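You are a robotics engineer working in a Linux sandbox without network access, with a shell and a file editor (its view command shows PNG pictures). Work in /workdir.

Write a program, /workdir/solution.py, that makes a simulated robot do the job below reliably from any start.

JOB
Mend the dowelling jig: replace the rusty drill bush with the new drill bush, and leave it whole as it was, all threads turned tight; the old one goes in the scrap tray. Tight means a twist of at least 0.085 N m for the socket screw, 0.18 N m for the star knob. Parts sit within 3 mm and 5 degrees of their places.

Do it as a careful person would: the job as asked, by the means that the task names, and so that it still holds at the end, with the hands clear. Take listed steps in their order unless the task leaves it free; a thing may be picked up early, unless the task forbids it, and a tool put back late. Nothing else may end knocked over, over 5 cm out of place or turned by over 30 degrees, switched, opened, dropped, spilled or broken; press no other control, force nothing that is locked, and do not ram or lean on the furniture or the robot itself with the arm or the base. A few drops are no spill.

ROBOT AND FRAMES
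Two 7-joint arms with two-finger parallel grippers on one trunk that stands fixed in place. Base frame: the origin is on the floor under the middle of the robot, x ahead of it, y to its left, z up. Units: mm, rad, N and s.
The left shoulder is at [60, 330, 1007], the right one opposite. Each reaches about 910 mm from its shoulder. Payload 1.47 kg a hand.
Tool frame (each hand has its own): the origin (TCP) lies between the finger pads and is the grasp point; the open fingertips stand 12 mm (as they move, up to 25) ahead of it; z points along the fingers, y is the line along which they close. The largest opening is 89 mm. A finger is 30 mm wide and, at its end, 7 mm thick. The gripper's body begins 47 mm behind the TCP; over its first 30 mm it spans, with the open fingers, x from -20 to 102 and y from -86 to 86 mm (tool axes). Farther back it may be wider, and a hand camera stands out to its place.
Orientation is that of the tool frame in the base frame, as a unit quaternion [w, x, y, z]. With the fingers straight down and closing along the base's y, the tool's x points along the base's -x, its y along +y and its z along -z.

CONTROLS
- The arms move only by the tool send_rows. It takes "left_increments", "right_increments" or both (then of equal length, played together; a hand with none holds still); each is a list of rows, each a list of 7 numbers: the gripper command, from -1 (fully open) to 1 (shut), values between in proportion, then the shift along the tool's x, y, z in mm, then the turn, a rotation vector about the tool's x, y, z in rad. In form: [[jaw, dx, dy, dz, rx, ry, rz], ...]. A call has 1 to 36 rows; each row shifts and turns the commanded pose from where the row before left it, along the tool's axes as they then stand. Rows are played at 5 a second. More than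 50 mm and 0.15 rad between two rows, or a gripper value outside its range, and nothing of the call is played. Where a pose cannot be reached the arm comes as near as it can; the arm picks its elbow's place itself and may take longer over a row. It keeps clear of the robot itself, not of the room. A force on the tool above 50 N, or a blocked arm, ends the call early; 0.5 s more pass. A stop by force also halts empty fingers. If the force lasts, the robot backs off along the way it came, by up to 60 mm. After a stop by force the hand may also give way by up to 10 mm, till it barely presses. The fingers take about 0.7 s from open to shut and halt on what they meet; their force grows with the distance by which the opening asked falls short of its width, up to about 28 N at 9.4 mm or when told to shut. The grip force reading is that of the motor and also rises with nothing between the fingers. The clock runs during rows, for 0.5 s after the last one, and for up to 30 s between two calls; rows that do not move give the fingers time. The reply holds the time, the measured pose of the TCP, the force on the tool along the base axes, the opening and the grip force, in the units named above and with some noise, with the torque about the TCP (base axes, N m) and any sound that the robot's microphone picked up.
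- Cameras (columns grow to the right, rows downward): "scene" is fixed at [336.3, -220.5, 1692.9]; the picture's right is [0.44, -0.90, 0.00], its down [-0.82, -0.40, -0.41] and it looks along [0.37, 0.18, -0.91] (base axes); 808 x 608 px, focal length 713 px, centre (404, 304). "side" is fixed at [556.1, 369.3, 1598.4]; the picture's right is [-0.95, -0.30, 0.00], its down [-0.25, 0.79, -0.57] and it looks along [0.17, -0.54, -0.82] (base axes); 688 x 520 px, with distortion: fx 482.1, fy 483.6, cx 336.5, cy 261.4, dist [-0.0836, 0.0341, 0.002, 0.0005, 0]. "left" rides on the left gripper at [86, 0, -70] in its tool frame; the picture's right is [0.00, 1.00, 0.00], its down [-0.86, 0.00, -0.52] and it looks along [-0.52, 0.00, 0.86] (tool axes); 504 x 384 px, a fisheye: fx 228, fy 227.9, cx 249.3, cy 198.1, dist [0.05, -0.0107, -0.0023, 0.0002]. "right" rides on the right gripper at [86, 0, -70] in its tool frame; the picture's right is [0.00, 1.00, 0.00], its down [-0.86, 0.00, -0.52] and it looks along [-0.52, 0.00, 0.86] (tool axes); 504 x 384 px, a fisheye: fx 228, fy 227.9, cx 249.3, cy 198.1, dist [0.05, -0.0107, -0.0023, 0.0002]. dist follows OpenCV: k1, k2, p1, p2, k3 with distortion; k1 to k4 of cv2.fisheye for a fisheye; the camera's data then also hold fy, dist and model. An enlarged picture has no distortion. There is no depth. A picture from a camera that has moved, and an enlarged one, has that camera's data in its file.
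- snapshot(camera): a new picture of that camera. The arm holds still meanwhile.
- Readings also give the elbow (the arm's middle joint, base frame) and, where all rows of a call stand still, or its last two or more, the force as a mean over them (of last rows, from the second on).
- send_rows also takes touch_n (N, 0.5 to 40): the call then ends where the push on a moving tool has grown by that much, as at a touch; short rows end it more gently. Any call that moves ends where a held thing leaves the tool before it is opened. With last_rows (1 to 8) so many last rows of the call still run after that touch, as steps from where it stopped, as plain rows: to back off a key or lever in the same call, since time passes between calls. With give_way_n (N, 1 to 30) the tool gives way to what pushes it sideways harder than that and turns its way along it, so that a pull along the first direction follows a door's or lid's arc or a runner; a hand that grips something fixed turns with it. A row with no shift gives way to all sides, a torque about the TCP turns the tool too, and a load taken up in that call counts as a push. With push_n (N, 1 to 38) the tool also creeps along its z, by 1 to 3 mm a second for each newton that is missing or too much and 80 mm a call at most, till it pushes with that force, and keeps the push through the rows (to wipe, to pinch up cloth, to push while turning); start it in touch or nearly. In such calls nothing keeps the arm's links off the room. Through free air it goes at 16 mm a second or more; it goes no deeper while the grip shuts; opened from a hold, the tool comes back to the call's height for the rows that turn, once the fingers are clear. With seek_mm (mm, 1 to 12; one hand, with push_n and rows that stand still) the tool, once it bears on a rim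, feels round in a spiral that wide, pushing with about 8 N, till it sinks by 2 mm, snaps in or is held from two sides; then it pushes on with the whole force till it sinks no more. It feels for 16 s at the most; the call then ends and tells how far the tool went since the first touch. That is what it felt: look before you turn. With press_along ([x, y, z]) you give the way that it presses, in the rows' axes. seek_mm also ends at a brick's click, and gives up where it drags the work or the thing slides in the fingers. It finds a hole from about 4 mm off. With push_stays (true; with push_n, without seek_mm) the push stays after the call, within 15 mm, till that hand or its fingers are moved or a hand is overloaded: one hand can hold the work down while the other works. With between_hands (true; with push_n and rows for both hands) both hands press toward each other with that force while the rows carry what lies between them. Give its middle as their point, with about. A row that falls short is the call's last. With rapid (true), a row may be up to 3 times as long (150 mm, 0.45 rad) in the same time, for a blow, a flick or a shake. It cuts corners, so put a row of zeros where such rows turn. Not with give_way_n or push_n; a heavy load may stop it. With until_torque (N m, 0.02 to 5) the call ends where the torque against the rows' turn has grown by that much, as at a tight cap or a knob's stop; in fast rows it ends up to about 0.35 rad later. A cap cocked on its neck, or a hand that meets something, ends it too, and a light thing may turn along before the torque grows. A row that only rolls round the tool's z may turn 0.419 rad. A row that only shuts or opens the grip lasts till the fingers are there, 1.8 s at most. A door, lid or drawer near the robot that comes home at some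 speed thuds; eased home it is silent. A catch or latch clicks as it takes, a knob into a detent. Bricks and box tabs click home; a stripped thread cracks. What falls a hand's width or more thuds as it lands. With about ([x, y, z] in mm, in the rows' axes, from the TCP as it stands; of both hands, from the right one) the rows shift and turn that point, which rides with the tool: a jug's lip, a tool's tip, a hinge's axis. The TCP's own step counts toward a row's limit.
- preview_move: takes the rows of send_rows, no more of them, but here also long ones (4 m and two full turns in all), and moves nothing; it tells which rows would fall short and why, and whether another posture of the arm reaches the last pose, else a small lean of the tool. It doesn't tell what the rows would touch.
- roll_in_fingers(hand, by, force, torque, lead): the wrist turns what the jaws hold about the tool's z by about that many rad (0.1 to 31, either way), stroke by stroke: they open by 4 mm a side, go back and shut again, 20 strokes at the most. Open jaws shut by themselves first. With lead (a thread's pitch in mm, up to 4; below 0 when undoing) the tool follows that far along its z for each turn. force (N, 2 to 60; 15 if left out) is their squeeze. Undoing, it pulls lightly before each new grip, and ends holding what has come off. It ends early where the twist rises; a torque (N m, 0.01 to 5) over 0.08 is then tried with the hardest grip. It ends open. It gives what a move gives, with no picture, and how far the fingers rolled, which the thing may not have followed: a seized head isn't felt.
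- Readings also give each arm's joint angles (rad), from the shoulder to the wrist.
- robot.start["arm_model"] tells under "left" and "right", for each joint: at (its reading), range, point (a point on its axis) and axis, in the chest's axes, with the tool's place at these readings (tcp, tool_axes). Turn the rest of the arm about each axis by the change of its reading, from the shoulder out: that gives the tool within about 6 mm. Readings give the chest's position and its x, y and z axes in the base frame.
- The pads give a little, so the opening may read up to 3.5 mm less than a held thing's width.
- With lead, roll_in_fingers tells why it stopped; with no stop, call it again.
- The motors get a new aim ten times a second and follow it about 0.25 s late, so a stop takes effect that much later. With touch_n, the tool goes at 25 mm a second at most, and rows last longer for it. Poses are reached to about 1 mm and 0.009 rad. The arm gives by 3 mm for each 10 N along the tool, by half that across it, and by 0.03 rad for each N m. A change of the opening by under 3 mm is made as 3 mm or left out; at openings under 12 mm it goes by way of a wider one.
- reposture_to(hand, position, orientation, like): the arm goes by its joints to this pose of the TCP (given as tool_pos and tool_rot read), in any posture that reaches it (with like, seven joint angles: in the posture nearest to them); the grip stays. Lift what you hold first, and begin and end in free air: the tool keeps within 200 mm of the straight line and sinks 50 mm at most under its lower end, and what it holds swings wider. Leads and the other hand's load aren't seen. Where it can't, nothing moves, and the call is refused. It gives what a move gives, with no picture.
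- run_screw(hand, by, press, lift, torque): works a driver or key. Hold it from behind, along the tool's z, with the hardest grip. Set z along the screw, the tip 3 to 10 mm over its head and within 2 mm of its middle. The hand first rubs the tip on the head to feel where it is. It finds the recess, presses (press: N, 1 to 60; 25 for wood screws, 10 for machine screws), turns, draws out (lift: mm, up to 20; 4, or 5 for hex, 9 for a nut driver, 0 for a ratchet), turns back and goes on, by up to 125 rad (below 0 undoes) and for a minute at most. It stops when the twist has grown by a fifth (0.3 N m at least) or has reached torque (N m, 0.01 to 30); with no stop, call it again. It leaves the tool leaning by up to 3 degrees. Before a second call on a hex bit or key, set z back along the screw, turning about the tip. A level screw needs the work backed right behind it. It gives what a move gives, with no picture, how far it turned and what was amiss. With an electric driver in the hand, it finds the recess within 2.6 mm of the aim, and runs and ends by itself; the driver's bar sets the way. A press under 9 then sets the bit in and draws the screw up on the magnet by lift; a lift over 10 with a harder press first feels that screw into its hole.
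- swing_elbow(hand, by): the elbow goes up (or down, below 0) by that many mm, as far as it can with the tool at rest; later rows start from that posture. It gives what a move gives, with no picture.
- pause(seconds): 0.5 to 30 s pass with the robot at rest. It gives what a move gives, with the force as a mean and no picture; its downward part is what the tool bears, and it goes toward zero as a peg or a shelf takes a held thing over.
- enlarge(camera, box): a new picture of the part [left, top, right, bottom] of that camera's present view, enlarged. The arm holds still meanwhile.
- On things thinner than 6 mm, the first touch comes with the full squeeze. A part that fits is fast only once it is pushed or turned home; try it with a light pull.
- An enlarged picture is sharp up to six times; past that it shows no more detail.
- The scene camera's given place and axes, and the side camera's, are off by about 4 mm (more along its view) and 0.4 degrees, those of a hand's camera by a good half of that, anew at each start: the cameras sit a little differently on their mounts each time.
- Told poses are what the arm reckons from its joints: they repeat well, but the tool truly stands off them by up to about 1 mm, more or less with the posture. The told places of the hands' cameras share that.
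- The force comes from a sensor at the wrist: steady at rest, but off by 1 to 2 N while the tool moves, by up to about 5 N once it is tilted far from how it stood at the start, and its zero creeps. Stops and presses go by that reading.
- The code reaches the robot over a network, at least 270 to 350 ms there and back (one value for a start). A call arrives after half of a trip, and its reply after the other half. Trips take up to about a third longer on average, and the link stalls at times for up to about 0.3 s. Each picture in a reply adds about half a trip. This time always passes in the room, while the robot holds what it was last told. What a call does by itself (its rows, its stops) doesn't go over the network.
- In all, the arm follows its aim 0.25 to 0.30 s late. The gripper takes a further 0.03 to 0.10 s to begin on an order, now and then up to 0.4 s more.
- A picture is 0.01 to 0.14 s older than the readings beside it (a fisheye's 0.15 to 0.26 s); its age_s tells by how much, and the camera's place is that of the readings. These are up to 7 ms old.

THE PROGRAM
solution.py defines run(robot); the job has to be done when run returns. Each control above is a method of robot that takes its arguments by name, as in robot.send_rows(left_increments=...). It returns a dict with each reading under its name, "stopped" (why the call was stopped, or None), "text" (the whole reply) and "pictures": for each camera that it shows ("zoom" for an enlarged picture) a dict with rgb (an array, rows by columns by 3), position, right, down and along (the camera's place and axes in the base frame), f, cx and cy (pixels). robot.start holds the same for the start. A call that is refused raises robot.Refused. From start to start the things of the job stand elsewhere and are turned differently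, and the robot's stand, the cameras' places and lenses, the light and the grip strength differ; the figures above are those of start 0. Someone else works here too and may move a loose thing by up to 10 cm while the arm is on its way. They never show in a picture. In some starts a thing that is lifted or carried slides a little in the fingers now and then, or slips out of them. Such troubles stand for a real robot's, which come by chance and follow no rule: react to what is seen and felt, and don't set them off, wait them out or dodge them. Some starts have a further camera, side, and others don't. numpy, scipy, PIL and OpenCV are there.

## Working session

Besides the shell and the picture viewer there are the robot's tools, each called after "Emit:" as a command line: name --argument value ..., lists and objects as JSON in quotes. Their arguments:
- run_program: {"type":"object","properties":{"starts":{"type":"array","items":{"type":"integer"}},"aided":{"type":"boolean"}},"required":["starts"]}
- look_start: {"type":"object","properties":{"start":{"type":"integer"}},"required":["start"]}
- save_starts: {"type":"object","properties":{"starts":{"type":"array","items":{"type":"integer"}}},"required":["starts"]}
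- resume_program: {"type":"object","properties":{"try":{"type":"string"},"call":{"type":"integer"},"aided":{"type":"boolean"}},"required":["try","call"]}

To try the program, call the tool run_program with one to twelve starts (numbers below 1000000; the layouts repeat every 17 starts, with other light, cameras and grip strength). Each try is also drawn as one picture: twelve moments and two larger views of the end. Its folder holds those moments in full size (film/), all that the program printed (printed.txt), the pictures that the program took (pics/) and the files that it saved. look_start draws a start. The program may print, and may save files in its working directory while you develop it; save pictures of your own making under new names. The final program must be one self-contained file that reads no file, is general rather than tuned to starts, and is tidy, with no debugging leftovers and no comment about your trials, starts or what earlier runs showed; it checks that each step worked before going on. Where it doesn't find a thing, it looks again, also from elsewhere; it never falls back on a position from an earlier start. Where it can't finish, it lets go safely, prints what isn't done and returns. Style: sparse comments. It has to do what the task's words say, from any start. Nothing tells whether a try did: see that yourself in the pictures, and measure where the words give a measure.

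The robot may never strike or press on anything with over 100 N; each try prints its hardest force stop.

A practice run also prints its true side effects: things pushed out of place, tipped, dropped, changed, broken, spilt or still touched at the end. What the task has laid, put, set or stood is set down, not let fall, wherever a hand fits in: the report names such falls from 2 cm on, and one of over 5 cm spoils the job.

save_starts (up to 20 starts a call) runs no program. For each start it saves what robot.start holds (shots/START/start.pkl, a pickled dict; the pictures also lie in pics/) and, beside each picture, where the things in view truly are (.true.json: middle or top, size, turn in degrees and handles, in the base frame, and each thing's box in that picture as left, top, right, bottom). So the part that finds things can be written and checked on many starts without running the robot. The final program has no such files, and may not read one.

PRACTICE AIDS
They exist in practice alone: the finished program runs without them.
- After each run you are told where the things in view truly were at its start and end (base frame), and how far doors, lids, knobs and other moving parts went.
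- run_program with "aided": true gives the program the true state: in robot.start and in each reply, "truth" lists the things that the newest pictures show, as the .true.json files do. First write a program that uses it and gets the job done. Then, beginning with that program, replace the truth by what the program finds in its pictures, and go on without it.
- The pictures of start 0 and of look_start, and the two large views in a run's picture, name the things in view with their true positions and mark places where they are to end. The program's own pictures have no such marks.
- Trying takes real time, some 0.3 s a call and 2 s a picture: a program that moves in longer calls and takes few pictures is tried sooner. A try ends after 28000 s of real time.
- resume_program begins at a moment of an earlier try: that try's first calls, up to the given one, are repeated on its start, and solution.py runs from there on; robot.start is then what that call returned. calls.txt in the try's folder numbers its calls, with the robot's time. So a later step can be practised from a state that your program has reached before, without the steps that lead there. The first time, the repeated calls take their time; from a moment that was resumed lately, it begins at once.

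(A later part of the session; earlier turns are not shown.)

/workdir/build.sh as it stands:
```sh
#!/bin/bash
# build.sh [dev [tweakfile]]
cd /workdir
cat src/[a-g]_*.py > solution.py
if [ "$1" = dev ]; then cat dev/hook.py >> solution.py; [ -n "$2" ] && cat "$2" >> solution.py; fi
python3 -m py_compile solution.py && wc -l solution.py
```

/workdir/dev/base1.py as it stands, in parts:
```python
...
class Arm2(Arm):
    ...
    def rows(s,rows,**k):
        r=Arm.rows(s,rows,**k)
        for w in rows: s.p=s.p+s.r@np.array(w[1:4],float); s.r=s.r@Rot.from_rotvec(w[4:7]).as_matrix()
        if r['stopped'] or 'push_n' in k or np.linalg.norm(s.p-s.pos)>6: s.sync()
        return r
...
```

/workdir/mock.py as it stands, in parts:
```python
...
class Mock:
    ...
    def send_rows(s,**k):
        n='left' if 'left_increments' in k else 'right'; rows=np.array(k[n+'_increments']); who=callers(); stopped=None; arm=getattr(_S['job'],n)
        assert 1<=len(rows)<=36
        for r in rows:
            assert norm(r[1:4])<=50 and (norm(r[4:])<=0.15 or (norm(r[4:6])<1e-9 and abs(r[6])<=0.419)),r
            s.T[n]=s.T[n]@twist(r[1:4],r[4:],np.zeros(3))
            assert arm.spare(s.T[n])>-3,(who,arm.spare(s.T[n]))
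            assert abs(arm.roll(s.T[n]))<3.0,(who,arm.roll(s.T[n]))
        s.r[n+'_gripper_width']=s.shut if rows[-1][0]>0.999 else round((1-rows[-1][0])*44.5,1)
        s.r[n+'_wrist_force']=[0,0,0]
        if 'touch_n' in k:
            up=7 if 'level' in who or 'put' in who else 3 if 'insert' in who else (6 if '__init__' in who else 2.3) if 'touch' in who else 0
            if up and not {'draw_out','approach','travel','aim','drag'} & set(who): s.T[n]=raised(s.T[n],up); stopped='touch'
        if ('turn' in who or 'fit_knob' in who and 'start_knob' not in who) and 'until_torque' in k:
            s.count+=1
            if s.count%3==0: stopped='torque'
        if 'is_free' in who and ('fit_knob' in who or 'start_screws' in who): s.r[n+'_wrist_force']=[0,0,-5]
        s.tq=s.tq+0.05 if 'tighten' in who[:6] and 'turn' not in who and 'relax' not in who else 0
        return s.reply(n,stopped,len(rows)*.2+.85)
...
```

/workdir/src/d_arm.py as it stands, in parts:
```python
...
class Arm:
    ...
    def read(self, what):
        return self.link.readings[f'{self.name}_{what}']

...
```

```bash
cd /workdir && cat src/d_arm.py src/e_bench.py
```

```text
# ---------------------------------------------------------------- the arms

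class Trouble(Exception):
    """A step did not work; it may be tried again."""


class Link:
    """The robot, and its newest readings."""

    def __init__(self, robot):
        self.robot, self.readings = robot, robot.start

    def call(self, control, **arguments):
        try:
            reply = getattr(self.robot, control)(**arguments)
        except self.robot.Refused as why:
            raise Trouble(f'{control} was refused: {why}')
        if 'left_tool_pos' in reply:
            self.readings = reply
        return reply

    def enlarge(self, camera, whole, points):
        """An enlarged picture that holds the points; whole is a plain picture with the camera's data."""
        pixels = pixels_of(whole, points)
        size = np.array(whole['rgb'].shape[1::-1])
        half = np.minimum(max(np.ptp(pixels, axis=0).max() / 2, size[0] / 20), size / 2)
        middle = np.clip((pixels.min(0) + pixels.max(0)) / 2, half, size - half)
        box = [int(v) for v in (*(middle - half), *(middle + half))]
        return self.call('enlarge', camera=camera, box=box)['pictures']['zoom']


class Arm:
    WRIST, CRANK, LENGTH = 247, 76, 648     # TCP to wrist, the wrist's offset, wrist to shoulder at most
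    ROLL = 2.8                              # usable travel of the last joint, either way

    def __init__(self, link, name):
        self.link, self.name, self.side = link, name, 1 if name == 'right' else -1
        start = link.readings
        self.shoulder = np.add(start['chest position'], start['arm_model'][name]['point'][0])
        self.whole = start['pictures'][name]
        self.sag, self.mend = 0.0, np.eye(4)
        self.mount = inv(self.pose) @ camera_pose(self.whole)
        self.jaw = 1 - 2 * self.width / 89
        self.held = self.held_grip = self.held_width = None

    def read(self, what):
        return self.link.readings[f'{self.name}_{what}']

    @property
    def pose(self):
        T = frame(np.add(self.read('tool_pos'), self.sag * UP))
        T[:3, :3] = Rotation.from_quat(np.roll(self.read('tool_rot'), -1)).as_matrix()
        return T

    @property
    def width(self):
        return self.read('gripper_width')

    @property
    def force(self):
        return np.array(self.link.readings.get(f'{self.name}_mean force', self.read('wrist_force')))

    @property
    def torque(self):
        """The twist that resists a clockwise turn."""
        return self.read('torque')[2]

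    @property
    def turn(self):
        return self.roll(self.pose)

    def outward(self, pos, z):
        way = (pos - self.WRIST * z - self.shoulder) * [1, 1, 0]
        return unit(way - (way @ z) * z)

    def spare(self, T):
        """How much farther the arm could stretch at a pose."""
        pos, z = T[:3, 3], T[:3, 2]
        return self.LENGTH - norm(pos - self.WRIST * z - self.CRANK * self.outward(pos, z) - self.shoulder)

    def strain(self, T):
        return 0.05 * max(40 - self.spare(T), 0)

    def roll(self, T):
        """The turn of the hand from camera outward: about what the last joint has to give."""
        out = self.outward(T[:3, 3], T[:3, 2])
        return np.arctan2(-out @ T[:3, 1], out @ T[:3, 0])

    def posed(self, pos, roll=0.0, z=-UP):
        out = self.outward(np.asarray(pos, float), z)
        return axes(out, np.cross(z, out), z, pos) @ frame(yaw=roll)

    def reaches(self, T, rise=0.0):
        return abs(self.roll(T)) < 2.6 and 10 < min(self.spare(T), self.spare(raised(T, rise))) < 290

    def between(self, start, goal, step, turn):
        """Poses from start to goal; the hand rolls the way that the last joint can go."""
        first, last = self.roll(start), self.roll(goal)
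        if abs(first) > 2:
            joint = self.side * self.read('joint angles')[6]
            first = joint + wrap(first - joint)
        if abs(last) > 2.7:
            last = first + wrap(last - first)
        swing = abs(last - first) + 1.1 * norm(goal[:3, 2] - start[:3, 2]) + apart(start, goal) / 450
        n = int(max(apart(start, goal) / step, swing / turn)) + 1
        mixed = (start + (goal - start) * i / n for i in range(1, n + 1))
        return [self.posed(T[:3, 3], first + (last - first) * (i + 1) / n, unit(T[:3, 2]))
                for i, T in enumerate(mixed)]

    def rows_through(self, poses, start=None):
        rows, here = [], self.pose if start is None else start
        for T in poses:
            step = inv(here) @ T
            n = int(max(norm(step[:3, 3]) / 48, norm(rotvec(step)) / 0.148)) + 1
            part = twist([0, 0, 0], rotvec(step) / n, np.zeros(3))[:3, :3]
            shift = step[:3, 3] / n
            for _ in range(n):
                rows.append([self.jaw, *shift, *rotvec(step) / n])
                shift = part.T @ shift
            here = T
        return rows

    def rest_rows(self, n=1):
        return [[self.jaw, 0, 0, 0, 0, 0, 0]] * n

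    def shift_rows(self, shift, n=1):
        return [[self.jaw, *(self.pose[:3, :3].T @ shift / n), 0, 0, 0]] * n

    def roll_rows(self, angle, about, ahead=0.0, most=0.4):
        """Rows that roll the hand about a point of the tool."""
        n = int(max(abs(angle) / most, np.hypot(angle * norm(about[:2]), ahead) / 1.85)) + 1
        return [[self.jaw, *twist(UP * ahead / n, UP * angle / n, about)[:3, 3], 0, 0, angle / n]] * n

    def send(self, rows, **options):
        """Play rows; gives why they were stopped, if they were."""
        stopped = None
        for i in range(0, len(rows), 36):
            options[f'{self.name}_increments'] = np.array(rows[i:i + 36], float).tolist()
            stopped = self.link.call('send_rows', **options)['stopped']
            if stopped:
                break
        self.check_hold(stopped)
        return stopped

    def check_hold(self, stopped):
        part = self.held
        if part and ('left the tool' in (stopped or '') or self.width < self.held_width - 4):
            self.forget()
            part.lost = True
            raise Trouble(f'the {part.name} left the fingers')

    def arrive(self, stopped, goal):
        if stopped or apart(self.pose, goal) > 8 or norm(rotvec(inv(self.pose) @ goal)) > 0.06:
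            raise Trouble(f'the {self.name} arm did not get there ({stopped})')

    def follow(self, poses):
        self.arrive(self.send(self.rows_through(poses)), poses[-1])

    def move(self, goal, step=30.0):
        self.follow(self.between(self.pose, goal, step, 0.14))

    def feel(self, goal, step=2.0, force=4.0):
        """Go to a near pose until something is touched; gives the distance that was left."""
        self.send(self.rows_through(self.between(self.pose, goal, step, 0.05)), touch_n=force)
        return self.pose[2, 3] - goal[2, 3]

    def settle(self, goal, point=(0, 0, 0), within=0.35):
        """Correct the pose until a point of the tool stands where the goal has it."""
        for _ in range(4):
            miss = carry(goal, point) - carry(self.pose, point)
            turn = rotvec(goal @ inv(self.pose))
            if norm(miss[:2]) < within and abs(miss[2]) < 1 and norm(turn) < 0.012:
                return
            turn = turn * (norm(turn) > 0.006)
            self.follow([twist(0.85 * miss, turn, carry(self.pose, point)) @ self.pose])

    def ease(self):
        """End a push."""
        self.send(self.rest_rows(5), push_n=1)

    def set_jaw(self, width):
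        self.jaw = float(np.clip(1 - 2 * width / 89, -1, 1))

    def shut(self, part, grip):
        self.jaw = 1.0
        self.send(self.rest_rows())
        if not -3.5 < self.width - grip.width < 4.5:
            raise Trouble(f'the fingers closed to {self.width} mm on the {part.name}')

    def hold(self, part, grip):
        """Take the part to be in the fingers, which have centred it."""
        self.held, self.held_grip, self.held_width = part, grip, self.width
        part.attach(self)
        part.offset = frame((0, -carry(part.offset, grip.point)[1], 0)) @ part.offset

    def forget(self, parent=None):
        if self.held:
            self.held.attach(parent)
        self.held = None

    def release(self, opening, parent=None):
        self.forget(parent)
        self.set_jaw(opening)
        self.send(self.rest_rows())

    def unfold(self, goal):
        """Go to a pose in free air, in the posture with the elbow straight up."""
        way = goal[:3, 3] - self.shoulder
        like = [self.side * np.arctan2(way[1], way[0]), 0.4, 0, 1.5, 0, 1.2, self.side * self.roll(goal)]
        self.link.call('reposture_to', hand=self.name, position=(goal[:3, 3] - self.sag * UP).tolist(),
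                       orientation=np.roll(Rotation.from_matrix(goal[:3, :3]).as_quat(), 1).tolist(),
                       like=[float(q) for q in like])

    def picture(self, points):
        """An enlarged picture from the hand's camera that holds the points."""
        lens = self.pose @ self.mend @ self.mount
        whole = dict(self.whole, **dict(zip(('right', 'down', 'along', 'position'), lens[:3].T)))
        picture = self.link.enlarge(self.name, whole, points)
        pose = self.pose @ self.mend @ inv(self.pose) @ raised(camera_pose(picture), self.sag)
        return View(picture, pose, Shape().add(finger_shape(round(self.width), 0.7), self.pose, False))


# ---------------------------------------------------------------- knowing where things are

MAT, BENCH = 749.0, 740.0
SURE = 0.6          # share of an outline that must be seen to believe a pose
QUARTER = PI / 2


class Bench:
    """The things on the bench, and the looking that keeps their poses true."""

    def __init__(self, robot):
        self.link = Link(robot)
        self.right, self.left = Arm(self.link, 'right'), Arm(self.link, 'left')
        self.fixed = {name: np.eye(4) for name in ('scene', 'side') if name in robot.start['pictures']}
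        lengthwise, crosswise, sixfold = (0, PI), (QUARTER, -QUARTER), np.arange(6) * PI / 3
        anyhow = np.arange(72) * PI / 36
        lying = ((0, QUARTER - 0.15), (0, QUARTER + 0.09))
        bush_grips = [Grip((0, 0, 33), 14, 6, anyhow, 7), Grip((0, 0, 36.5), 14, 3.5, anyhow, 8),
                      Grip((0, 0, 22), 20, 6, anyhow, 8), Grip((0, 0, 20), 40, 5, lengthwise, 14, -QUARTER),
                      Grip((0, 0, 7), 14, 5, anyhow[::2], 8)]
        self.board = Part('board', board_shape(), 2 * PI)
        self.holder = Part('screw holder', holder_shape(), PI)
        self.block = Part('key block', block_shape(), PI)
        self.tray = Part('scrap tray', tray_shape(), PI, is_yellow)
        self.key = Part('hex key', key_shape(), PI, is_red,
                        [Grip((0, 0, 104), 20, 20, lengthwise, 20), Grip((0, 0, 104), 76, 6, crosswise)],
                        [(0, QUARTER), (0, QUARTER - 0.07)], 41)
        self.body = Part('jig', body_shape(), 2 * PI, is_painted,
                         [Grip((u, 0, 24), 56, 5, lengthwise, 16) for u in (-42, 42)])
        self.plate = Part('keeper plate', plate_shape(), 2 * PI, None, [Grip((0, 0, 5), 52, 3, lengthwise)], (), 33)
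        self.bar = Part('stop bar', bar_shape(), PI, is_red,
                        [Grip((0, 0, 8), 18, 0.5, lengthwise, 9), Grip((0, 0, 8), 16, 4, lengthwise)],
                        [(0, QUARTER)], 23)
        self.knob = Part('star knob', knob_shape(), PI / 3, None, [Grip((0, 0, 15), 28, 7, sixfold, 11)], (), 7)
        self.screws = [Part('socket screw', screw_shape(), 0, None,
                            [Grip((6.5 * np.sign(u), 0, 23), 10, 1.4, lengthwise, 5), Grip((0, 0, 23), 10, 1.4, anyhow, 8)],
                            lying[:1], 20) for u, _ in SCREW_SEATS]
        self.bushes = [Part('drill bush', bush_shape(), 0, None, bush_grips, lying, 20) for _ in BUSH_SEATS]
        self.new = Part('new bush', bush_shape(), 0, None, bush_grips, (*lying, (0, PI)), 20)
        seats = [(self.key, self.block, frame((0, 0, 4), QUARTER)), (self.plate, self.body, frame((0, 0, 34))),
                 (self.bar, self.body, frame((*STUD, 44))), (self.knob, self.body, frame((*STUD, 60))),
                 *((screw, self.plate, frame((*at, -10))) for screw, at in zip(self.screws, SCREW_SEATS)),
                 *((bush, self.body, frame((*at, 10))) for bush, at in zip(self.bushes, BUSH_SEATS))]
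        for part, *seat in seats:
            part.parent, part.offset = part.seat = seat
        self.fittings = {self.holder: (-70, 250, 0), self.block: (-72, -250, 0), self.tray: (85, -250, 0)}
        self.parts = [self.board, *self.fittings, self.body, self.new] + [part for part, _, _ in seats]

    def root(self, part):
        while isinstance(part.parent, Part) and part is not self.key:
            part = part.parent
        return part

    def known(self, *without):
        return [p for p in self.parts if self.board.offset is not None and not self.root(p).lost
                and not any(p.rides_on(other) for other in without)]

    def figure(self, part):
        """The shape of a part with all that rides on it."""
        def within(p):
            return np.eye(4) if p is part else within(p.parent) @ p.offset
        shape = Shape()
        for p in self.parts:
            if p.rides_on(part):
                shape.add(p.shape, within(p), outlined=p is part or p is not self.key)
        return shape

    def relief(self, *without, kept=()):
        held = [arm.held for arm in (self.left, self.right) if arm.held]
        things = [(p.shape, p.pose) for p in self.known(*without, *held)]
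        things += [(Shape(50).box(200, 440, 0, 260, (345, 0)), self.board.pose), *kept]      # the leaflet's stand
        return Relief([Shape().add(shape, T, False) for shape, T in things], BENCH)

    def zoom(self, camera, points, *subjects):
        """A view from a hand (an Arm) or a fixed camera, with all but its subjects as cover."""
        if isinstance(camera, Arm):
            view = camera.picture(points)
        else:
            picture = self.link.enlarge(camera, self.link.robot.start['pictures'][camera], points)
            view = View(picture, self.fixed[camera] @ camera_pose(picture), Shape())
        for part in self.known(*subjects):
            view.cover.add(part.shape, part.pose, False)
        return view

    @staticmethod
    def around(points, margin):
        return (points[:, None] + margin * grid((-1, 1), (-1, 1), [0])).reshape(-1, 3)

    def rate(self, view, part, shape, T):
        share = 1.0 if part.colour is None or part is self.body else view.colour_share(shape, T, part.colour)
        return view.score(shape, T) * min(1.0, 0.3 + 10 * share)

    def match(self, view, part, T, radius=8.0, turn=0.12, ways=FLAT):
        """The best (rating, pose) of a part near an expected pose."""
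        shape = self.figure(part)
        middle = carry(T, shape.skin.mean(0))
        size = norm(carry(T, shape.skin)[:, :2] - middle[:2], axis=1).max()
        step = max(radius / 9, 0.7)
        turns = [0] if not part.period and tilt_of(T) < 0.3 else spread(-turn, turn, 1.5 * step / size)
        found = view.sweep(shape, [twist([0, 0, 0], a * UP, middle) @ T for a in turns], radius, step)
        poses = [fit([view], shape, F, ways, 1.5 * step + 0.5) for _, F in found[:2]]
        return max(((self.rate(view, part, shape, F), F) for F in poses), key=lambda f: f[0], default=(0, T))

    def scan(self, view, part, centre, radius):
        """Likely (rating, pose) of a part lying anyhow within a radius, best first."""
        shape, relief = self.figure(part), self.relief(part, self.key)
        size = np.ptp(shape.skin, axis=0).max()
        step, cell = np.clip(size / 30, 1.5, 4), max(24, size / 2.5)
        if part.colour:
            mask = part.colour(*view.rgb.astype(float).transpose(2, 0, 1))
        else:
            mask = np.hypot(*(norm(g, axis=2) for g in view.slopes(1))) > 0.07
        mask = mask.astype(np.uint8)
        for _, corners, _, size_of in view.cover.solids:
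            if size_of < 100 and part is not self.body and corners[:, 2].max() > MAT + 5:
                hull = cv2.convexHull(np.clip(view.project(corners)[0], -3000, 3000).astype(np.int32))
                cv2.fillConvexPoly(mask, hull, 0)
                cv2.polylines(mask, [hull], True, 0, 5)
        total = cv2.integral(np.pad(mask, 100))
        span, found = spread(-radius, radius, cell), []
        for xy in centre[:2] + grid(span, span):
            floor = min(relief.under(xy), MAT + 44)
            pixel, scale = view.project(np.array([*xy, floor + 15]))
            if not view.inside(pixel):
                continue
            (u, v), r = pixel.astype(int) + 100, min(int(0.7 * cell / scale), 99)
            if (total[v + r, u + r] + total[v - r, u - r] - total[v + r, u - r] - total[v - r, u + r]) * scale < 25:
                continue
            floors = {floor, min(floor, MAT)} if part is not self.body else {MAT}
            poses = [part.resting(rest, xy, yaw, z) for z in floors for rest in part.rests
                     for yaw in self.yaws(part, rest, 3.5 * step / size)]
            found += view.sweep(shape, poses, 0.6 * cell, step)[:4]
        found = [(merit, T) for merit, T in found if relief.buried(carry(T, shape.skin), MAT + 5) < 0.12]
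        poses = [fit([view], shape, T, FLAT, 1.5 * step) for _, T in distinct(found, shape, 4)[:24]]
        return distinct([(self.rate(view, part, shape, T), T) for T in poses], shape, 1)

    @staticmethod
    def yaws(part, rest, step):
        period = part.period if abs(rest[2, 2]) > 0.9 else 2 * PI
        return spread(0, period, step)[:-1] if period else np.zeros(1)

    def locate_board(self):
        """The board's pose, and the fixed camera that shows it."""
        middle, shape = np.array([720, -100, MAT]), board_shape()
        for part, at in self.fittings.items():
            shape.add(part.shape, frame(at))
        for camera in self.fixed:
            view = self.zoom(camera, self.around(middle[None], 420), *self.parts)
            found = view.sweep(shape, [frame(middle, yaw) for yaw in spread(-0.3, 0.3, 0.025)], 240, 6)
            T = fit([view], shape, found[0][1], FLAT, 9)
            if view.score(shape, T) > 0.35:
                return T, camera
        raise Trouble('the board was not found')

    def place_board(self, T):
        self.board.pose = T
        for part, at in self.fittings.items():
            part.pose = T @ frame(at)

    def follow_board(self):
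        """If the board has slid, take all that stands on it to have gone along."""
        old, (new, _) = self.board.pose, self.locate_board()
        if norm(carry(new, self.board.shape.skin) - carry(old, self.board.shape.skin), axis=1).max() > 6:
            for part in self.parts:
                if part.parent is None and (abs(carry(inv(old), part.pose[:3, 3])[:2]) < [155, 320]).all():
                    part.pose = new @ inv(old) @ part.pose

    def survey(self):
        """Find the board and the jig on it."""
        T, camera = self.locate_board()
        self.place_board(T)
        self.body.pose, self.new.pose = T, T @ frame((45, 290, 0))
        self.body.lost = self.new.lost = True
        view = self.zoom(camera, carry(T, self.board.shape.skin), self.body)
        for rating, T in self.scan(view, self.body, T[:3, 3], 340)[:1]:
            if rating > SURE:
                self.body.pose, self.body.lost = T, False
```

```bash
cd /workdir && cat src/f_hands.py
```

```text
# ---------------------------------------------------------------- handling things

LEANS = np.radians(np.arange(-180, 180, 10))


class Plan:
    """An arm, its grasp in the part's frame, the part's goal, and by how much the grasp is too shallow."""

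    def __init__(self, arm, grip, grasp, goal, shallow):
        self.arm, self.grip, self.grasp, self.goal, self.shallow = arm, grip, grasp, goal, shallow


class Handler(Bench):
    """Finds, takes, carries and puts down."""
    SAFE = MAT + 120    # an empty hand travels above this

    def parking(self, arm):
        return arm.posed(arm.shoulder * [1, 1, 0] + [520, -210 * arm.side, 980])

    def park(self, arm):
        if apart(arm.pose, self.parking(arm)) > 30:
            self.travel(arm, self.parking(arm))

    def leave(self):
        self.park(self.right)
        self.park(self.left)

    def hand(self, arm, opening=0):
        points = hand_points(round(max(arm.width, opening)))
        if arm.held:
            points = np.vstack([points, carry(arm.held.offset, self.figure(arm.held).skin)])
        return points

    def go(self, arm, goal, opening=0):
        self.park(self.left if arm is self.right else self.right)
        self.travel(arm, goal, 0 if arm.held else opening)

    def travel(self, arm, goal, opening=0):
        """Rise, pass over whatever is in the way and come down; a load is carried low, slowly and by feel."""
        relief, points, start = self.relief(), self.hand(arm, opening), arm.pose
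        poses = [start] + arm.between(start, goal, 9, 0.046)
        over = 7 if arm.held else 12
        need = np.array([T[2, 3] + over - relief.clearance(points, T, 12) for T in poses])
        need = np.array([need[max(i - 2, 0):i + 3].max() for i in range(len(need))])
        if not arm.held and norm(goal[:2, 3] - start[:2, 3]) > 30:
            need = np.maximum(need, self.SAFE)
        index = np.arange(len(poses))
        level = np.linspace(start[2, 3], goal[2, 3], len(poses))
        if arm.held:
            level = np.maximum(start[2, 3] - 9 * index, goal[2, 3] - 9 * index[::-1]).clip(level.min())
        heights = np.maximum(level, (need - 9 * abs(index[:, None] - index)).max(1))
        route = [raised(poses[i], heights[i] - poses[i][2, 3]) for i in sorted({*index[::3], index[-1]})]
        rows = []
        if heights[0] > start[2, 3] + 0.01:
            rows = arm.rows_through(arm.between(start, route[0], 25, 0.1)) + arm.rest_rows()
        if opening:
            arm.set_jaw(opening)
        rows += arm.rows_through(route[1:], route[0])
        if heights[-1] > goal[2, 3] + 0.01:
            rows += arm.rest_rows() + arm.rows_through(arm.between(route[-1], goal, 20, 0.1), route[-1])
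        arm.arrive(arm.send(rows, touch_n=8) if arm.held else arm.send(rows), goal)

    def clear_over(self, arm, T):
        """A pose, raised as far as the hand and its load need to be clear of things."""
        return raised(T, max(8 - self.relief().clearance(self.hand(arm), T, 12), 0))

    @staticmethod
    def lookout(point, height, arms, roll=0.0, back=60):
        """An arm, and its pose for a look at a point with the fingers about so far short of it."""
        for short, lean in sorted(grid(spread(-40, 200, 20), (0, 0.36)), key=lambda w: abs(w[0] - back) + 130 * w[1]):
            for arm in arms:
                pos = carry(arm.posed((*point[:2], height), roll), (-short, 0, 0))
                T = arm.posed(pos, roll, unit(lean * arm.outward(pos, -UP) - UP))
                if arm.spare(T) > 15 and norm((pos - arm.shoulder)[:2]) > 470 + 250 * lean:
                    return arm, T
        return None, None

    def arms_for(self, point):
        near = self.right.spare(self.right.posed((*point[:2], MAT + 150))) > -40
        return [self.right, self.left] if near or point[1] < 0 else [self.left, self.right]

    def see(self, arm, part):
        """Measure a part from where the hand is."""
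        part = self.root(part)
        if not (self.measure(arm, part, 8, 0.12) or self.measure(arm, part, 24, 0.3)):
            part.lost = True
            raise Trouble(f'the {part.name} is not where it was')

    def measure(self, arm, part, radius, turn):
        outline = carry(part.pose, self.figure(part).skin)
        view = self.zoom(arm, self.around(outline, radius), part)
        rating, T = self.match(view, part, part.pose, radius, turn, np.eye(6) if part is self.key else FLAT)
        if rating > SURE:
            part.pose = T
        return rating > SURE

    def refine(self, arm, part):
        """A close look at one part of the jig; gives whether it is there."""
        view = self.zoom(arm, self.around(carry(part.pose, part.shape.skin), 6), part)
        ways = FLAT if part.period else SHIFT
        poses = [part.pose]
        if part is self.plate and part.seated:       # loose, it may tip over the edges of the bushes' collars
            poses = [self.body.pose @ part.seat[1] @ frame(roll=-tip) for tip in (0, 0.05, 0.1)]
        T = max((fit([view], part.shape, T, ways, 2.0) for T in poses), key=lambda T: view.score(part.shape, T))
        if view.score(part.shape, T) > 0.4:
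            part.pose = T
            return True
        return False

    def search(self, part):
        """Look for a part near its last place, then farther off and from other sides."""
        part.attach(None)
        part.lost = True
        self.leave()
        self.follow_board()
        middle = np.array([*carry(part.pose, part.shape.skin.mean(0))[:2], MAT])
        tiles = middle + 230 * np.array([(0, -1, 0), (0, 1, 0), (1, 0, 0), (-1, 0, 0), (0, -2, 0)])
        looks = [(middle, source) for source in ('scene', 0.0, 'side', 2.0, -2.0)]
        for centre, source in looks + [(tile, source) for source in ('scene', 0.0) for tile in tiles]:
            if source in self.fixed:
                self.leave()
            elif isinstance(source, str):
                continue
            else:
                source, T = self.lookout(centre, MAT + 230, self.arms_for(centre), source, 0)
                if source is None:
                    continue
                self.go(source, T, 89)
            view = self.zoom(source, self.around(centre[None], 130), part)
            for rating, T in self.scan(view, part, centre, 130)[:2]:
                if rating > 0.5 and self.confirm(part, T):
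                    return
        raise Trouble(f'the {part.name} was not found')

    def confirm(self, part, T):
        """Check a likely pose from close by and aslant, against the other ways the part may lie there."""
        points = carry(T, part.shape.skin)
        middle, floors = points.mean(0), {points[:, 2].min()}
        arm, goal = self.lookout(middle, MAT + 150, self.arms_for(middle), back=0)
        if arm is None:
            return False
        self.go(arm, goal, 89)
        view = self.zoom(arm, self.around(points, 14), part)
        relief = self.relief(part)
        if min(floors) < MAT + 1:
            floors = set(relief.under(self.around(middle[None], 14)).clip(max=MAT))

        def merit(found):
            points = carry(found[1], part.shape.skin)
            return found[0] - 0.1 * (abs(relief.under(points.mean(0), 4) - points[:, 2].min()) > 3)
        poses = [raised(T, floor - points[:, 2].min()) for floor in floors]
        poses += [part.resting(rest, middle[:2], yaw, floor) for floor in floors for rest in part.rests
                  for yaw in self.yaws(part, rest, 0.8) + yaw_of(T) if len(part.rests) > 1]
        rating, T = max((self.match(view, part, T, 12, 0.4) for T in poses), key=merit)
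        if rating > SURE + 0.1:
            part.pose, part.lost = T, False
        return not part.lost

    def find(self, part):
        if self.root(part).lost:
            self.search(self.root(part))

    def inspect(self, arm):
        """Measure how the held part sits in the fingers; it seldom slides along their width."""
        part, point = arm.held, arm.held_grip.point
        shape, turns = self.figure(part), np.kron(np.eye(2), arm.pose[:3, :3])
        for radius, ways in ((3, turns[:, 1:]), (12, turns[:, 1:]), (12, turns)):
            view = self.zoom(arm, self.around(carry(part.pose, shape.skin), radius + 2), part)
            moves = grid(spread(-radius, radius, radius / 3), spread(-radius, radius, radius / 2) / 40)
            poses = [arm.pose @ twist([0, 0, dz], [0, turn, 0], carry(part.offset, point)) @ part.offset
                     for dz, turn in moves]
            found = view.sweep(shape, poses, 1 if ways is not turns else radius, radius / 5)[:4]
            poses = [fit([view], shape, T, ways, 1.5, point) for T in [part.pose] + [T for _, T in found]]
            ratings = [view.score(shape, T) - 0.03 * norm(carry(T - part.pose, point)) ** 0.5 for T in poses]
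            if max(ratings) > SURE:
                part.pose = poses[np.argmax(ratings)]
                return
        raise Trouble(f'the {part.name} sits badly in the fingers')

    @staticmethod
    def grasps(part, arm, leans, roll, most_cant):
        """(cost, grip, heading, lean) for the ways that a hand can come at a part, best first."""
        found = []
        for rank, grip in enumerate(part.grips):
            for heading, lean in grid(grip.headings, leans):
                T = part.pose @ grip.tool(heading, lean)
                slope, cant = np.arccos(np.clip(-T[2, 2], -1, 1)), abs(T[2, 1])
                if slope < 0.92 and cant < most_cant and arm.reaches(T, 45):
                    cost = 12 * slope + 20 * cant + 3 * rank + abs(arm.roll(T) - roll) + arm.strain(T)
                    found.append((cost, grip, heading, lean))
        return sorted(found, key=lambda f: f[0])

    @staticmethod
    def crowding(grip, T, relief):
        """A cost that grows as things come close to the hand; infinite where it does not fit."""
        cost = np.inf
        for margin in (1, 2, 3, 4):
            if any(relief.clearance(hand_points(width), T, margin) < 0.5 for width in (grip.opening, grip.width)):
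                break
            cost = 2.0 * (4 - margin)
        return cost

    def best_goal(self, arm, grip, grasp, goals, relief, roll=0.0, least=np.inf):
        best = None
        for cost, goal in goals:
            if cost >= least:
                break
            T = goal @ grasp
            cost += 0.5 * abs(arm.roll(T) - roll) + 6 * np.arccos(np.clip(-T[2, 2], -1, 1)) + arm.strain(T)
            if cost < least and T[2, 2] < -0.6 and arm.reaches(T, 30):
                cost += self.crowding(grip, T, relief)
                if cost < least:
                    best, least = goal, cost
        return least, best

    def plan(self, part, goals, arms, leans=(0.0,), roll=0.0, most_cant=0.2):
        """The cheapest arm, grasp and goal with which a part can be taken and put, or None."""
        relief, best, least = self.relief(part), None, np.inf
        for rank, arm in enumerate(arms):
            for cost, grip, heading, lean in self.grasps(part, arm, leans, roll, most_cant):
                cost += 4 * rank
                if cost >= least:
                    break
                depths = spread(min(grip.depth, 3.5), grip.depth, 1)[::-1]
                for depth, aside in grid(depths, [0, 7, -7] if abs(lean) > 0.01 else [0]):
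                    grasp = grip.tool(heading, lean, depth, aside)
                    crowding = self.crowding(grip, part.pose @ grasp, relief)
                    if crowding < np.inf and grip.spans(part.shape, grasp):
                        cost += crowding + min(grip.depth - depth, 4) / 2
                        more, goal = self.best_goal(arm, grip, grasp, goals, relief, roll, least - cost)
                        if goal is not None:
                            best, least = Plan(arm, grip, grasp, goal, grip.depth - depth), cost + more
                        break
        return best

    def spots(self, part, rest=np.eye(4)):
        """Free places for a part that leave room for the larger ones still on the jig."""
        kept = []
        for larger in (self.plate, self.bar):
            if larger is part:
                break
            if larger.seated:
                kept += [(larger.shape, T) for _, T in self.free_places(larger, np.eye(4), kept)[:1]]
        return self.free_places(part, rest, kept) or self.free_places(part, rest, [])

    def free_places(self, part, rest, kept):
        """(cost, pose) of places on the mat in easy reach of the right hand, best first."""
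        relief, here, found = self.relief(part, kept=kept), part.pose, []
        room = relief.room(MAT)
        places = carry(self.board.pose, grid(spread(-150, 150, 10), spread(-310, 310, 10), [0]))
        reach = norm((places - self.right.shoulder)[:, :2], axis=1)
        places = places[(reach > 490) & (reach < 690) & (room[relief.cells(places)] > 20)]
        outward = unit((places - self.right.shoulder)[:, :2])
        near_key = np.maximum(130 - norm((places - self.block.pose[:3, 3])[:, :2], axis=1), 0)
        for turn in np.arange(-12, 12) * PI / 12:
            T = part.resting(rest, np.zeros(2), yaw_of(here) + turn, MAT)
            foot = carry(T, part.shape.skin)[::3] * [1, 1, 0]
            free = room[relief.cells(places[:, None] + foot)].min(0)
            cost = (norm((places - here[:3, 3])[:, :2], axis=1) / 40 + abs(turn) * (part.period > 2)
                    + np.maximum(36 - free, 0) / 2.5 + near_key / 10 + 1e3 * (free < 12))
            cost += 8 * (norm(T[:2, 2]) + outward @ T[:2, 2])       # a lying part points its top at the hand
            found += [(cost[i], frame((*places[i, :2], 0)) @ T) for i in np.argsort(cost)[:12] if cost[i] < 1e3]
        return sorted(found, key=lambda f: f[0])

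    def approach(self, part, choose):
        """Plan, look from over the part, and bring the open fingers round it; gives the plan."""
        for _ in range(3):
            self.find(part)
            plan = choose()
            if plan is None:
                raise Trouble(f'there is no way to take the {part.name}')
            arm, T = plan.arm, part.pose @ plan.grasp
            rise = max(self.SAFE - T[2, 3], 45)
            while rise > 45 and arm.spare(raised(T, rise)) < 8:
                rise -= 5
            self.go(arm, raised(T, rise), max(plan.grip.opening, 60))
            self.see(arm, part)
            if apart(T, part.pose @ plan.grasp) < 10:
                break
        if part is not self.root(part):
            self.refine(arm, part)
        T = part.pose @ plan.grasp
        over = self.clear_of(part, T, 4)
        arm.set_jaw(plan.grip.opening)
        arm.move(over, 20)
        arm.settle(over, within=max(0.7, (plan.grip.opening - plan.grip.width) / 9))
        deeper = min(plan.shallow, 3)
        if arm.feel(T @ frame((0, 0, deeper)), 2.5 if deeper else 4) > deeper + 2.5:
            raise Trouble(f'the fingers met something over the {part.name}')
        return plan

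    def take(self, part, choose):
        plan = self.approach(part, choose)
        plan.arm.shut(part, plan.grip)
        plan.arm.hold(part, plan.grip)
        return plan

    @staticmethod
    def draw_out(arm):
        """Lift the held part straight out of its seat, easing it where it binds."""
        part, top = arm.held, arm.pose[2, 3] + arm.held.travel + 4
        for _ in range(3):
            way = top - arm.pose[2, 3]
            if not arm.send(arm.shift_rows(way * UP, int(way / 4) + 1), touch_n=6):
                return
            side = arm.force * [1, 1, 0]
            arm.send(arm.shift_rows(unit(side) * min(norm(side) / 3, 1)))
        raise Trouble(f'the {part.name} is stuck')

    def put(self, arm, goal):
        """Set the held part down by feel."""
        T = goal @ inv(arm.held.offset)
        self.go(arm, raised(T, 17 if arm.held is self.plate else 8))
        arm.feel(raised(T, -7), 2, 3)
        self.let_go(arm)

    def let_go(self, arm, parent=None):
        part = arm.held
        arm.release(arm.held_grip.opening, parent)
        if parent is None:
            self.lay(part)
        self.withdraw(arm, part)

    def clear_of(self, part, T, gap):
        """A tool pose drawn back along its fingers until their tips are a gap short of the part."""
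        points = carry(inv(T) @ part.pose, self.figure(part).skin)
        return T @ frame((0, 0, points[:, 2].min() - tip_ahead(20) - gap))

    def withdraw(self, arm, part):
        arm.move(self.clear_of(part, arm.pose, 12), 15)

    def lay(self, part):
        """Take a part that was let go to be lying in its nearest rest."""
        T = part.pose
        middle = carry(T, part.shape.skin)
        middle = (middle.min(0) + middle.max(0))[:2] / 2
        rest = max(part.rests, key=lambda R: R[2, 2] * T[2, 2] + norm(R[2, :2]) * norm(T[2, :2]))
        yaw = yaw_of(T) if abs(rest[2, 2]) > 0.9 else np.arctan2(T[1, 2], T[0, 2]) - np.arctan2(rest[1, 2], rest[0, 2])
        part.pose = part.resting(rest, middle, yaw, min(self.relief(part).under(middle), MAT + 4))

    def set_aside(self, arm):
        """Put the held part on a free place, in the rest that suits the grasp best."""
        part = arm.held
        for height, rest in ((height, rest) for height in (0, 6) for rest in part.rests):
            spots = [(cost, raised(T, height)) for cost, T in self.spots(part, rest)]
            _, goal = self.best_goal(arm, arm.held_grip, inv(part.offset), spots, self.relief())
            if goal is not None:
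                return self.put(arm, raised(goal, -height))
        raise Trouble(f'there is no room for the {part.name}')

    def handy(self, part):
        """Whether a part stands upright and clear on the mat, in reach of the right hand."""
        if part.parent is not None or tilt_of(part.pose) > 0.1:
            return False
        clear = self.relief(part).clearance(part.shape.skin, raised(part.pose, 3), 8) > 0
        return clear and self.plan(part, [(0, part.pose)], [self.right]) is not None

    def fetch(self, part):
        """Bring a loose part, however it lies, to stand handy."""
        arms = [self.right, self.left]

        def choose():
            plans = (self.plan(part, self.spots(part, rest), arms, LEANS, most_cant=cant)
                     for cant in (0.2, 0.5) for rest in part.rests[:2])
            return next((plan for plan in plans if plan), None)
        for _ in range(5):
            self.find(part)
            if self.handy(part):
                return
            plan = self.take(part, choose)
            self.put(plan.arm, plan.goal)
        raise Trouble(f'the {part.name} could not be stood up')
```

```bash
cd /workdir && cat src/b_vision.py; cat ed.py; cat ms.py; cat dev/tw2.py
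```

```text
# ---------------------------------------------------------------- seeing

FLAT = np.eye(6)[:, [0, 1, 5]]          # ways to move: shift x, y, z, then turn x, y, z
LEVEL = np.eye(6)[:, [0, 1, 2, 5]]
SHIFT = np.eye(6)[:, [0, 1]]


def pixels_of(picture, points):
    """Where points show in a camera's whole, distorted picture."""
    x, y, z = ((points - picture['position']) @ picture[k] for k in ('right', 'down', 'along'))
    r, k = np.hypot(x, y) + 1e-9, picture.get('dist', [0] * 4)
    if picture.get('model') == 'fisheye':
        t = np.arctan2(r, z)
        scale = t * np.polyval([*k[3::-1], 1], t * t) / r
    else:
        z = np.maximum(z, 1.0)
        scale = np.polyval([k[1], k[0], 1], np.minimum(r / z, 1.0) ** 2) / z
    return [picture['cx'], picture['cy']] + picture['f'] * np.column_stack([scale * x, scale * y])


def camera_pose(picture):
    T = axes(*(picture[k] for k in ('right', 'down', 'along', 'position')))
    T[:3, :3] = Rotation.from_matrix(T[:3, :3]).as_matrix()
    return T


class View:
    """An enlarged picture, its camera's pose and what hides parts of it."""

    def __init__(self, picture, pose, cover=None):
        self.rgb, self.pose, self.cover = picture['rgb'], pose, cover
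        self.f, self.centre = picture['f'], np.array([picture['cx'], picture['cy']])
        self.size = np.array(self.rgb.shape[1::-1])
        self.tone = np.log(self.rgb.astype(np.float32) + 25)
        self._slopes, self._maps = {}, {}

    @property
    def eye(self):
        return self.pose[:3, 3]

    def project(self, points):
        local = (points - self.eye) @ self.pose[:3, :3]
        depth = np.maximum(local[..., 2:], 1.0)
        return self.centre + self.f * local[..., :2] / depth, depth[..., 0] / self.f

    def inside(self, pixels):
        return ((pixels > 3) & (pixels < self.size - 4)).all(-1)

    def slopes(self, blur):
        blur = 2 ** (round(2 * np.log2(np.clip(blur, 1, 6))) / 2)
        if blur not in self._slopes:
            smooth = cv2.GaussianBlur(self.tone, (0, 0), blur) * blur / 8
            self._slopes[blur] = [cv2.Sobel(smooth, cv2.CV_32F, *d) for d in ((1, 0), (0, 1))]
        return self._slopes[blur]

    def samples(self, shape, T, most=None):
        """Visible edge points, their pixels and normals, and the mm that a pixel spans there."""
        points, tangents = shape.outline(T, self.eye, self.cover, most)
        pixels, scale = self.project(points)
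        way = (self.project(points + 0.1 * tangents)[0] - pixels) * scale[:, None]
        keep = self.inside(pixels) & (norm(way, axis=1) > 0.02)
        return points[keep], pixels[keep], unit(way[keep]) @ [[0, 1], [-1, 0]], scale[keep]

    def offsets(self, shape, T, reach):
        """For each visible edge point: the way (base frame) and distance to the picture's edge."""
        points, pixels, normals, scale = self.samples(shape, T)
        if len(points) < 8:
            return points, points, scale * 0, scale * 0
        steps = np.linspace(-1, 1, 21)
        span = np.maximum(reach / scale, 2.5)
        probe = (pixels[:, None] + (span[:, None] * steps)[..., None] * normals[:, None]).astype(np.float32)
        gx, gy = (cv2.remap(g, probe, None, cv2.INTER_LINEAR) for g in self.slopes(np.median(span) / 7))
        nx, ny = normals.T[:, :, None, None]
        power = norm(gx * nx + gy * ny, axis=2) - norm(gy * nx - gx * ny, axis=2)
        before, mid, after = power[:, :-2], power[:, 1:-1], power[:, 2:]
        merit = np.sqrt(np.maximum(mid, 0)) * np.exp(-1.2 * steps[1:-1] ** 2) * (mid >= np.maximum(before, after))
        row, best = np.arange(len(points)), merit.argmax(1)
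        before, mid, after = before[row, best], mid[row, best], after[row, best]
        fine = np.clip((after - before) / (2 * (2 * mid - before - after) + 1e-9), -0.5, 0.5)
        distance = (steps[best + 1] + 0.1 * fine) * span * scale
        weight = np.clip((mid - 0.007) / 0.028, 0, 1) * (merit[row, best] > 0)
        ways = np.column_stack([normals, -((pixels - self.centre) * normals).sum(1) / self.f])
        return points, ways @ self.pose[:3, :3].T, distance, weight

    def score(self, shape, T):
        """The share of the visible outline that the picture bears out."""
        slack = 0.35 + self.project(T[:3, 3])[1]
        points, _, distance, weight = self.offsets(shape, T, 2 * slack)
        return (np.sqrt(weight) * (abs(distance) < slack)).sum() / max(len(points), 25)

    def edge_maps(self, slack):
        """Edge strength in eight directions, widened by so many pixels."""
        slack = max(1, int(round(slack)))
        if slack not in self._maps:
            gx, gy = self.slopes(slack / 3)
            maps = []
            for t in np.arange(8) * PI / 8:
                c, s = np.cos(t), np.sin(t)
                power = norm(gx * c + gy * s, axis=2) - 2 * norm(gy * c - gx * s, axis=2)
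                power = np.sqrt(np.clip((power - 0.01) / 0.08, 0, 1)).astype(np.float32)
                power = cv2.dilate(power, np.ones((2 * slack - 1,) * 2, np.uint8))
                maps.append(cv2.GaussianBlur(power, (0, 0), slack / 2))
            self._maps[slack] = np.pad(np.stack(maps)[:, 1:-1, 1:-1], ((0, 0), (1, 1), (1, 1)))
        return self._maps[slack]

    def sweep(self, shape, poses, radius, step):
        """Slide each pose over a level square; give (merit, best pose) for each, best first."""
        span = spread(-radius, radius, step)
        shifts, found = grid(span, span, [0.0]), []
        maps = self.edge_maps(0.7 * step / self.project(poses[0][:3, 3])[1])
        for T in poses:
            points, _, normals, _ = self.samples(shape, T, 220)
            if len(points) < 12:
                continue
            bins = np.rint(np.arctan2(normals[:, 1], normals[:, 0]) * 8 / PI).astype(int) % 8
            pixels = np.clip(np.rint(self.project(points + shifts[:, None])[0]), 0, self.size - 1).astype(int)
            merit = maps[bins, pixels[..., 1], pixels[..., 0]].sum(1) / max(len(points), 25)
            found.append((merit.max(), frame(shifts[merit.argmax()]) @ T))
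        return sorted(found, key=lambda f: -f[0])

    def colour_share(self, shape, T, test):
        """The share of the shape's visible area that passes a colour test."""
        points = carry(T, shape.skin + 0.15 * (shape.skin.mean(0) - shape.skin))
        pixels = self.project(points)[0]
        keep = self.inside(pixels)
        if self.cover is not None:
            keep &= ~self.cover.hides(points, self.eye)
        if keep.sum() < 5:
            return 0.0
        u, v = pixels[keep].astype(int).T
        return test(*self.rgb[v, u].T.astype(float)).mean()


def distinct(rated, shape, most):
    """The (rating, pose) pairs, best first, with only so many at one place."""
    kept, middle = [], shape.skin.mean(0)
    for rating, T in sorted(rated, key=lambda f: -f[0]):
        if sum(norm(carry(T, middle) - carry(F, middle)) < 18 for _, F in kept) < most:
            kept.append((rating, T))
    return kept


def robust(distance, weight, reach):
    return np.sqrt(weight) * np.clip(1 - (distance / reach) ** 2, 0, 1)


def fit(views, shape, T, ways=FLAT, reach=2.5, about=None, stiffness=0.3):
    """Move a shape in the given ways until its outline lies on the pictures' edges."""
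    for span in np.geomspace(reach, 0.6, 6):
        centre = T[:3, 3] if about is None else carry(T, about)
        A, b = [np.diag([1, 1, 1, 20, 20, 20]) * stiffness], [np.zeros(6)]
        for view in views:
            points, normals, distance, weight = view.offsets(shape, T, span)
            w = robust(distance, weight, max(span, 2.5 * view.project(centre)[1]))
            A.append(np.hstack([normals, np.cross(points - centre, normals)]) * w[:, None])
            b.append(distance * w)
        step = ways @ np.linalg.lstsq(np.vstack(A) @ ways, np.concatenate(b), rcond=None)[0]
        T = twist(step[:3], step[3:], centre) @ T
    return T


def calibrate(views, tools, shape, poses):
    """From one still shape, found in each of several hand pictures: its pose and the camera seat's error."""
    told = [inv(tool) @ view.pose for view, tool in zip(views, tools)]
    A = np.vstack([np.hstack([np.eye(2), -tool[:2, :2]]) for tool in tools])
    x, y, *shift = np.linalg.lstsq(A, np.concatenate([T[:2, 3] for T in poses]), rcond=None)[0]
    T = frame((x, y, np.mean([T[2, 3] for T in poses])), yaw_of(poses[0]))
    error = np.array([*shift, 0, 0, 0, 0])
    prior = np.diag([0.3, 0.3, 100, 300, 300, 300])
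    for span in np.geomspace(2.0, 0.6, 7):
        A, b = [np.hstack([np.zeros((6, 4)), prior])], [-prior @ error]
        for view, tool, seat in zip(views, tools, told):
            view.pose = tool @ twist(error[:3], error[3:], seat[:3, 3]) @ seat
            points, normals, distance, weight = view.offsets(shape, T, span)
            w, R = robust(distance, weight, max(span, 1.0)), tool[:3, :3]
            thing = np.hstack([normals, np.cross(points - T[:3, 3], normals)]) @ LEVEL
            camera = np.hstack([normals @ R, np.cross(points - view.eye, normals) @ R])
            A.append(np.hstack([thing, -camera]) * w[:, None])
            b.append(distance * w)
        step = np.linalg.lstsq(np.vstack(A), np.concatenate(b), rcond=None)[0]
        T = twist(step[:3], step[3] * UP, T[:3, 3]) @ T
        error += step[4:]
    return T, twist(error[:3], error[3:], told[0][:3, 3])
A,B,C,D,E,F,G=['src/'+x for x in('a_geometry.py','b_vision.py','c_world.py','d_arm.py','e_bench.py','f_hands.py','g_job.py')]
def sub(f,a,b,n=1):
    s=open(f).read(); assert s.count(a)>=1,(f,a); assert n==0 or s.count(a)==1,('many',f,a); open(f,'w').write(s.replace(a,b))
def cut(f,a,b,new):
    s=open(f).read(); i=s.index(a); j=s.index(b,i) if b else len(s); open(f,'w').write(s[:i]+new+s[j:])
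import sys,pickle,cv2,numpy as np
# ms.py COLS W run:idx,idx ...
cols=int(sys.argv[1]); w=int(sys.argv[2]); ims=[]
import glob,os
NOM=os.environ.get('NOM')
for a in sys.argv[3:]:
    r,*ix=a.split(':'); d=glob.glob(f'runs/{r}*')[0] if '_' not in r else 'runs/'+r
    S=pickle.load(open(d+'/shots.pkl','rb'))
    I=range(len(S)) if not ix else [int(i) for i in ix[0].split(',')]
    for i in I:
        p=S[i]; im=p['rgb'] if 'rgb' in p else cv2.imdecode(p['png'],1)[...,::-1]
        im=np.ascontiguousarray(im[...,::-1]); s=w/max(im.shape[:2]); im=cv2.resize(im,None,fx=s,fy=s,interpolation=cv2.INTER_AREA if s<1 else cv2.INTER_CUBIC)
        if not NOM:
            for m in p.get('marks',[])[-1:]:
                for u,v in m: cv2.circle(im,(int(u*s*16),int(v*s*16)),12,(0,255,0),-1,cv2.LINE_AA,4)
        c=np.zeros((w,w,3),np.uint8); c[:im.shape[0],:im.shape[1]]=im[:w,:w]; cv2.putText(c,f"{r}:{i} {p.get('tag','')}",(4,16),0,.5,(0,0,255),1); ims.append(c)
while len(ims)%cols: ims.append(np.zeros_like(ims[0]))
cv2.imwrite('m.png',np.vstack([np.hstack(ims[i:i+cols]) for i in range(0,len(ims),cols)]))
def TWEAK(J):
    a = J.attempt
    J.attempt = lambda step, tries, *m: a(step, min(tries, 3), *m)
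```

```bash
cd /workdir && python3 - <<'E'
s=open('mock.py').read()
s=s.replace("""        assert 1<=len(rows)<=36
""","""        assert 1<=len(rows)<=36
        if ('turn' in who or 'fit_knob' in who and 'start_knob' not in who) and 'until_torque' in k:
            s.count+=1
            if s.count%3==0 or s.count>9: stopped='torque'; rows=rows[:max(1,len(rows)//3)]
""")
s=s.replace("""        if ('turn' in who or 'fit_knob' in who and 'start_knob' not in who) and 'until_torque' in k:
            s.count+=1
            if s.count%3==0: stopped='torque'
""","")
open('mock.py','w').write(s)
E
./build.sh dev dev/tw2.py && time python3 mock.py 0 && grep -n '>>>' /tmp/mock0/log.txt
```

```text
2125 solution.py
#417 The jig is mended.
0 sim time 886.3999999999983 calls 417
1:>>> look over the bench
7:>>> measure the jig
24:>>> measure the left of the board
35:>>> find the new bush
61:>>> feel the height of the jig
69:>>> fetch the new bush
83:>>> take the knob off
121:>>> take the stop bar off
137:>>> undo the screws
210:>>> take the keeper plate off
226:>>> tell the rusty bush
231:>>> scrap the rusty bush
251:>>> fit the new bush
275:>>> fit the keeper plate
299:>>> run the screws down
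376:>>> level the plate
414:>>> tighten the screws
471:>>> put the key back
485:>>> fit the stop bar
509:>>> fit and tighten the knob
546:>>> slide the jig back
547:>>> take the hands away
549:>>> The jig is mended.
real	0m21.874s
user	0m21.576s
sys	0m0.436s
```

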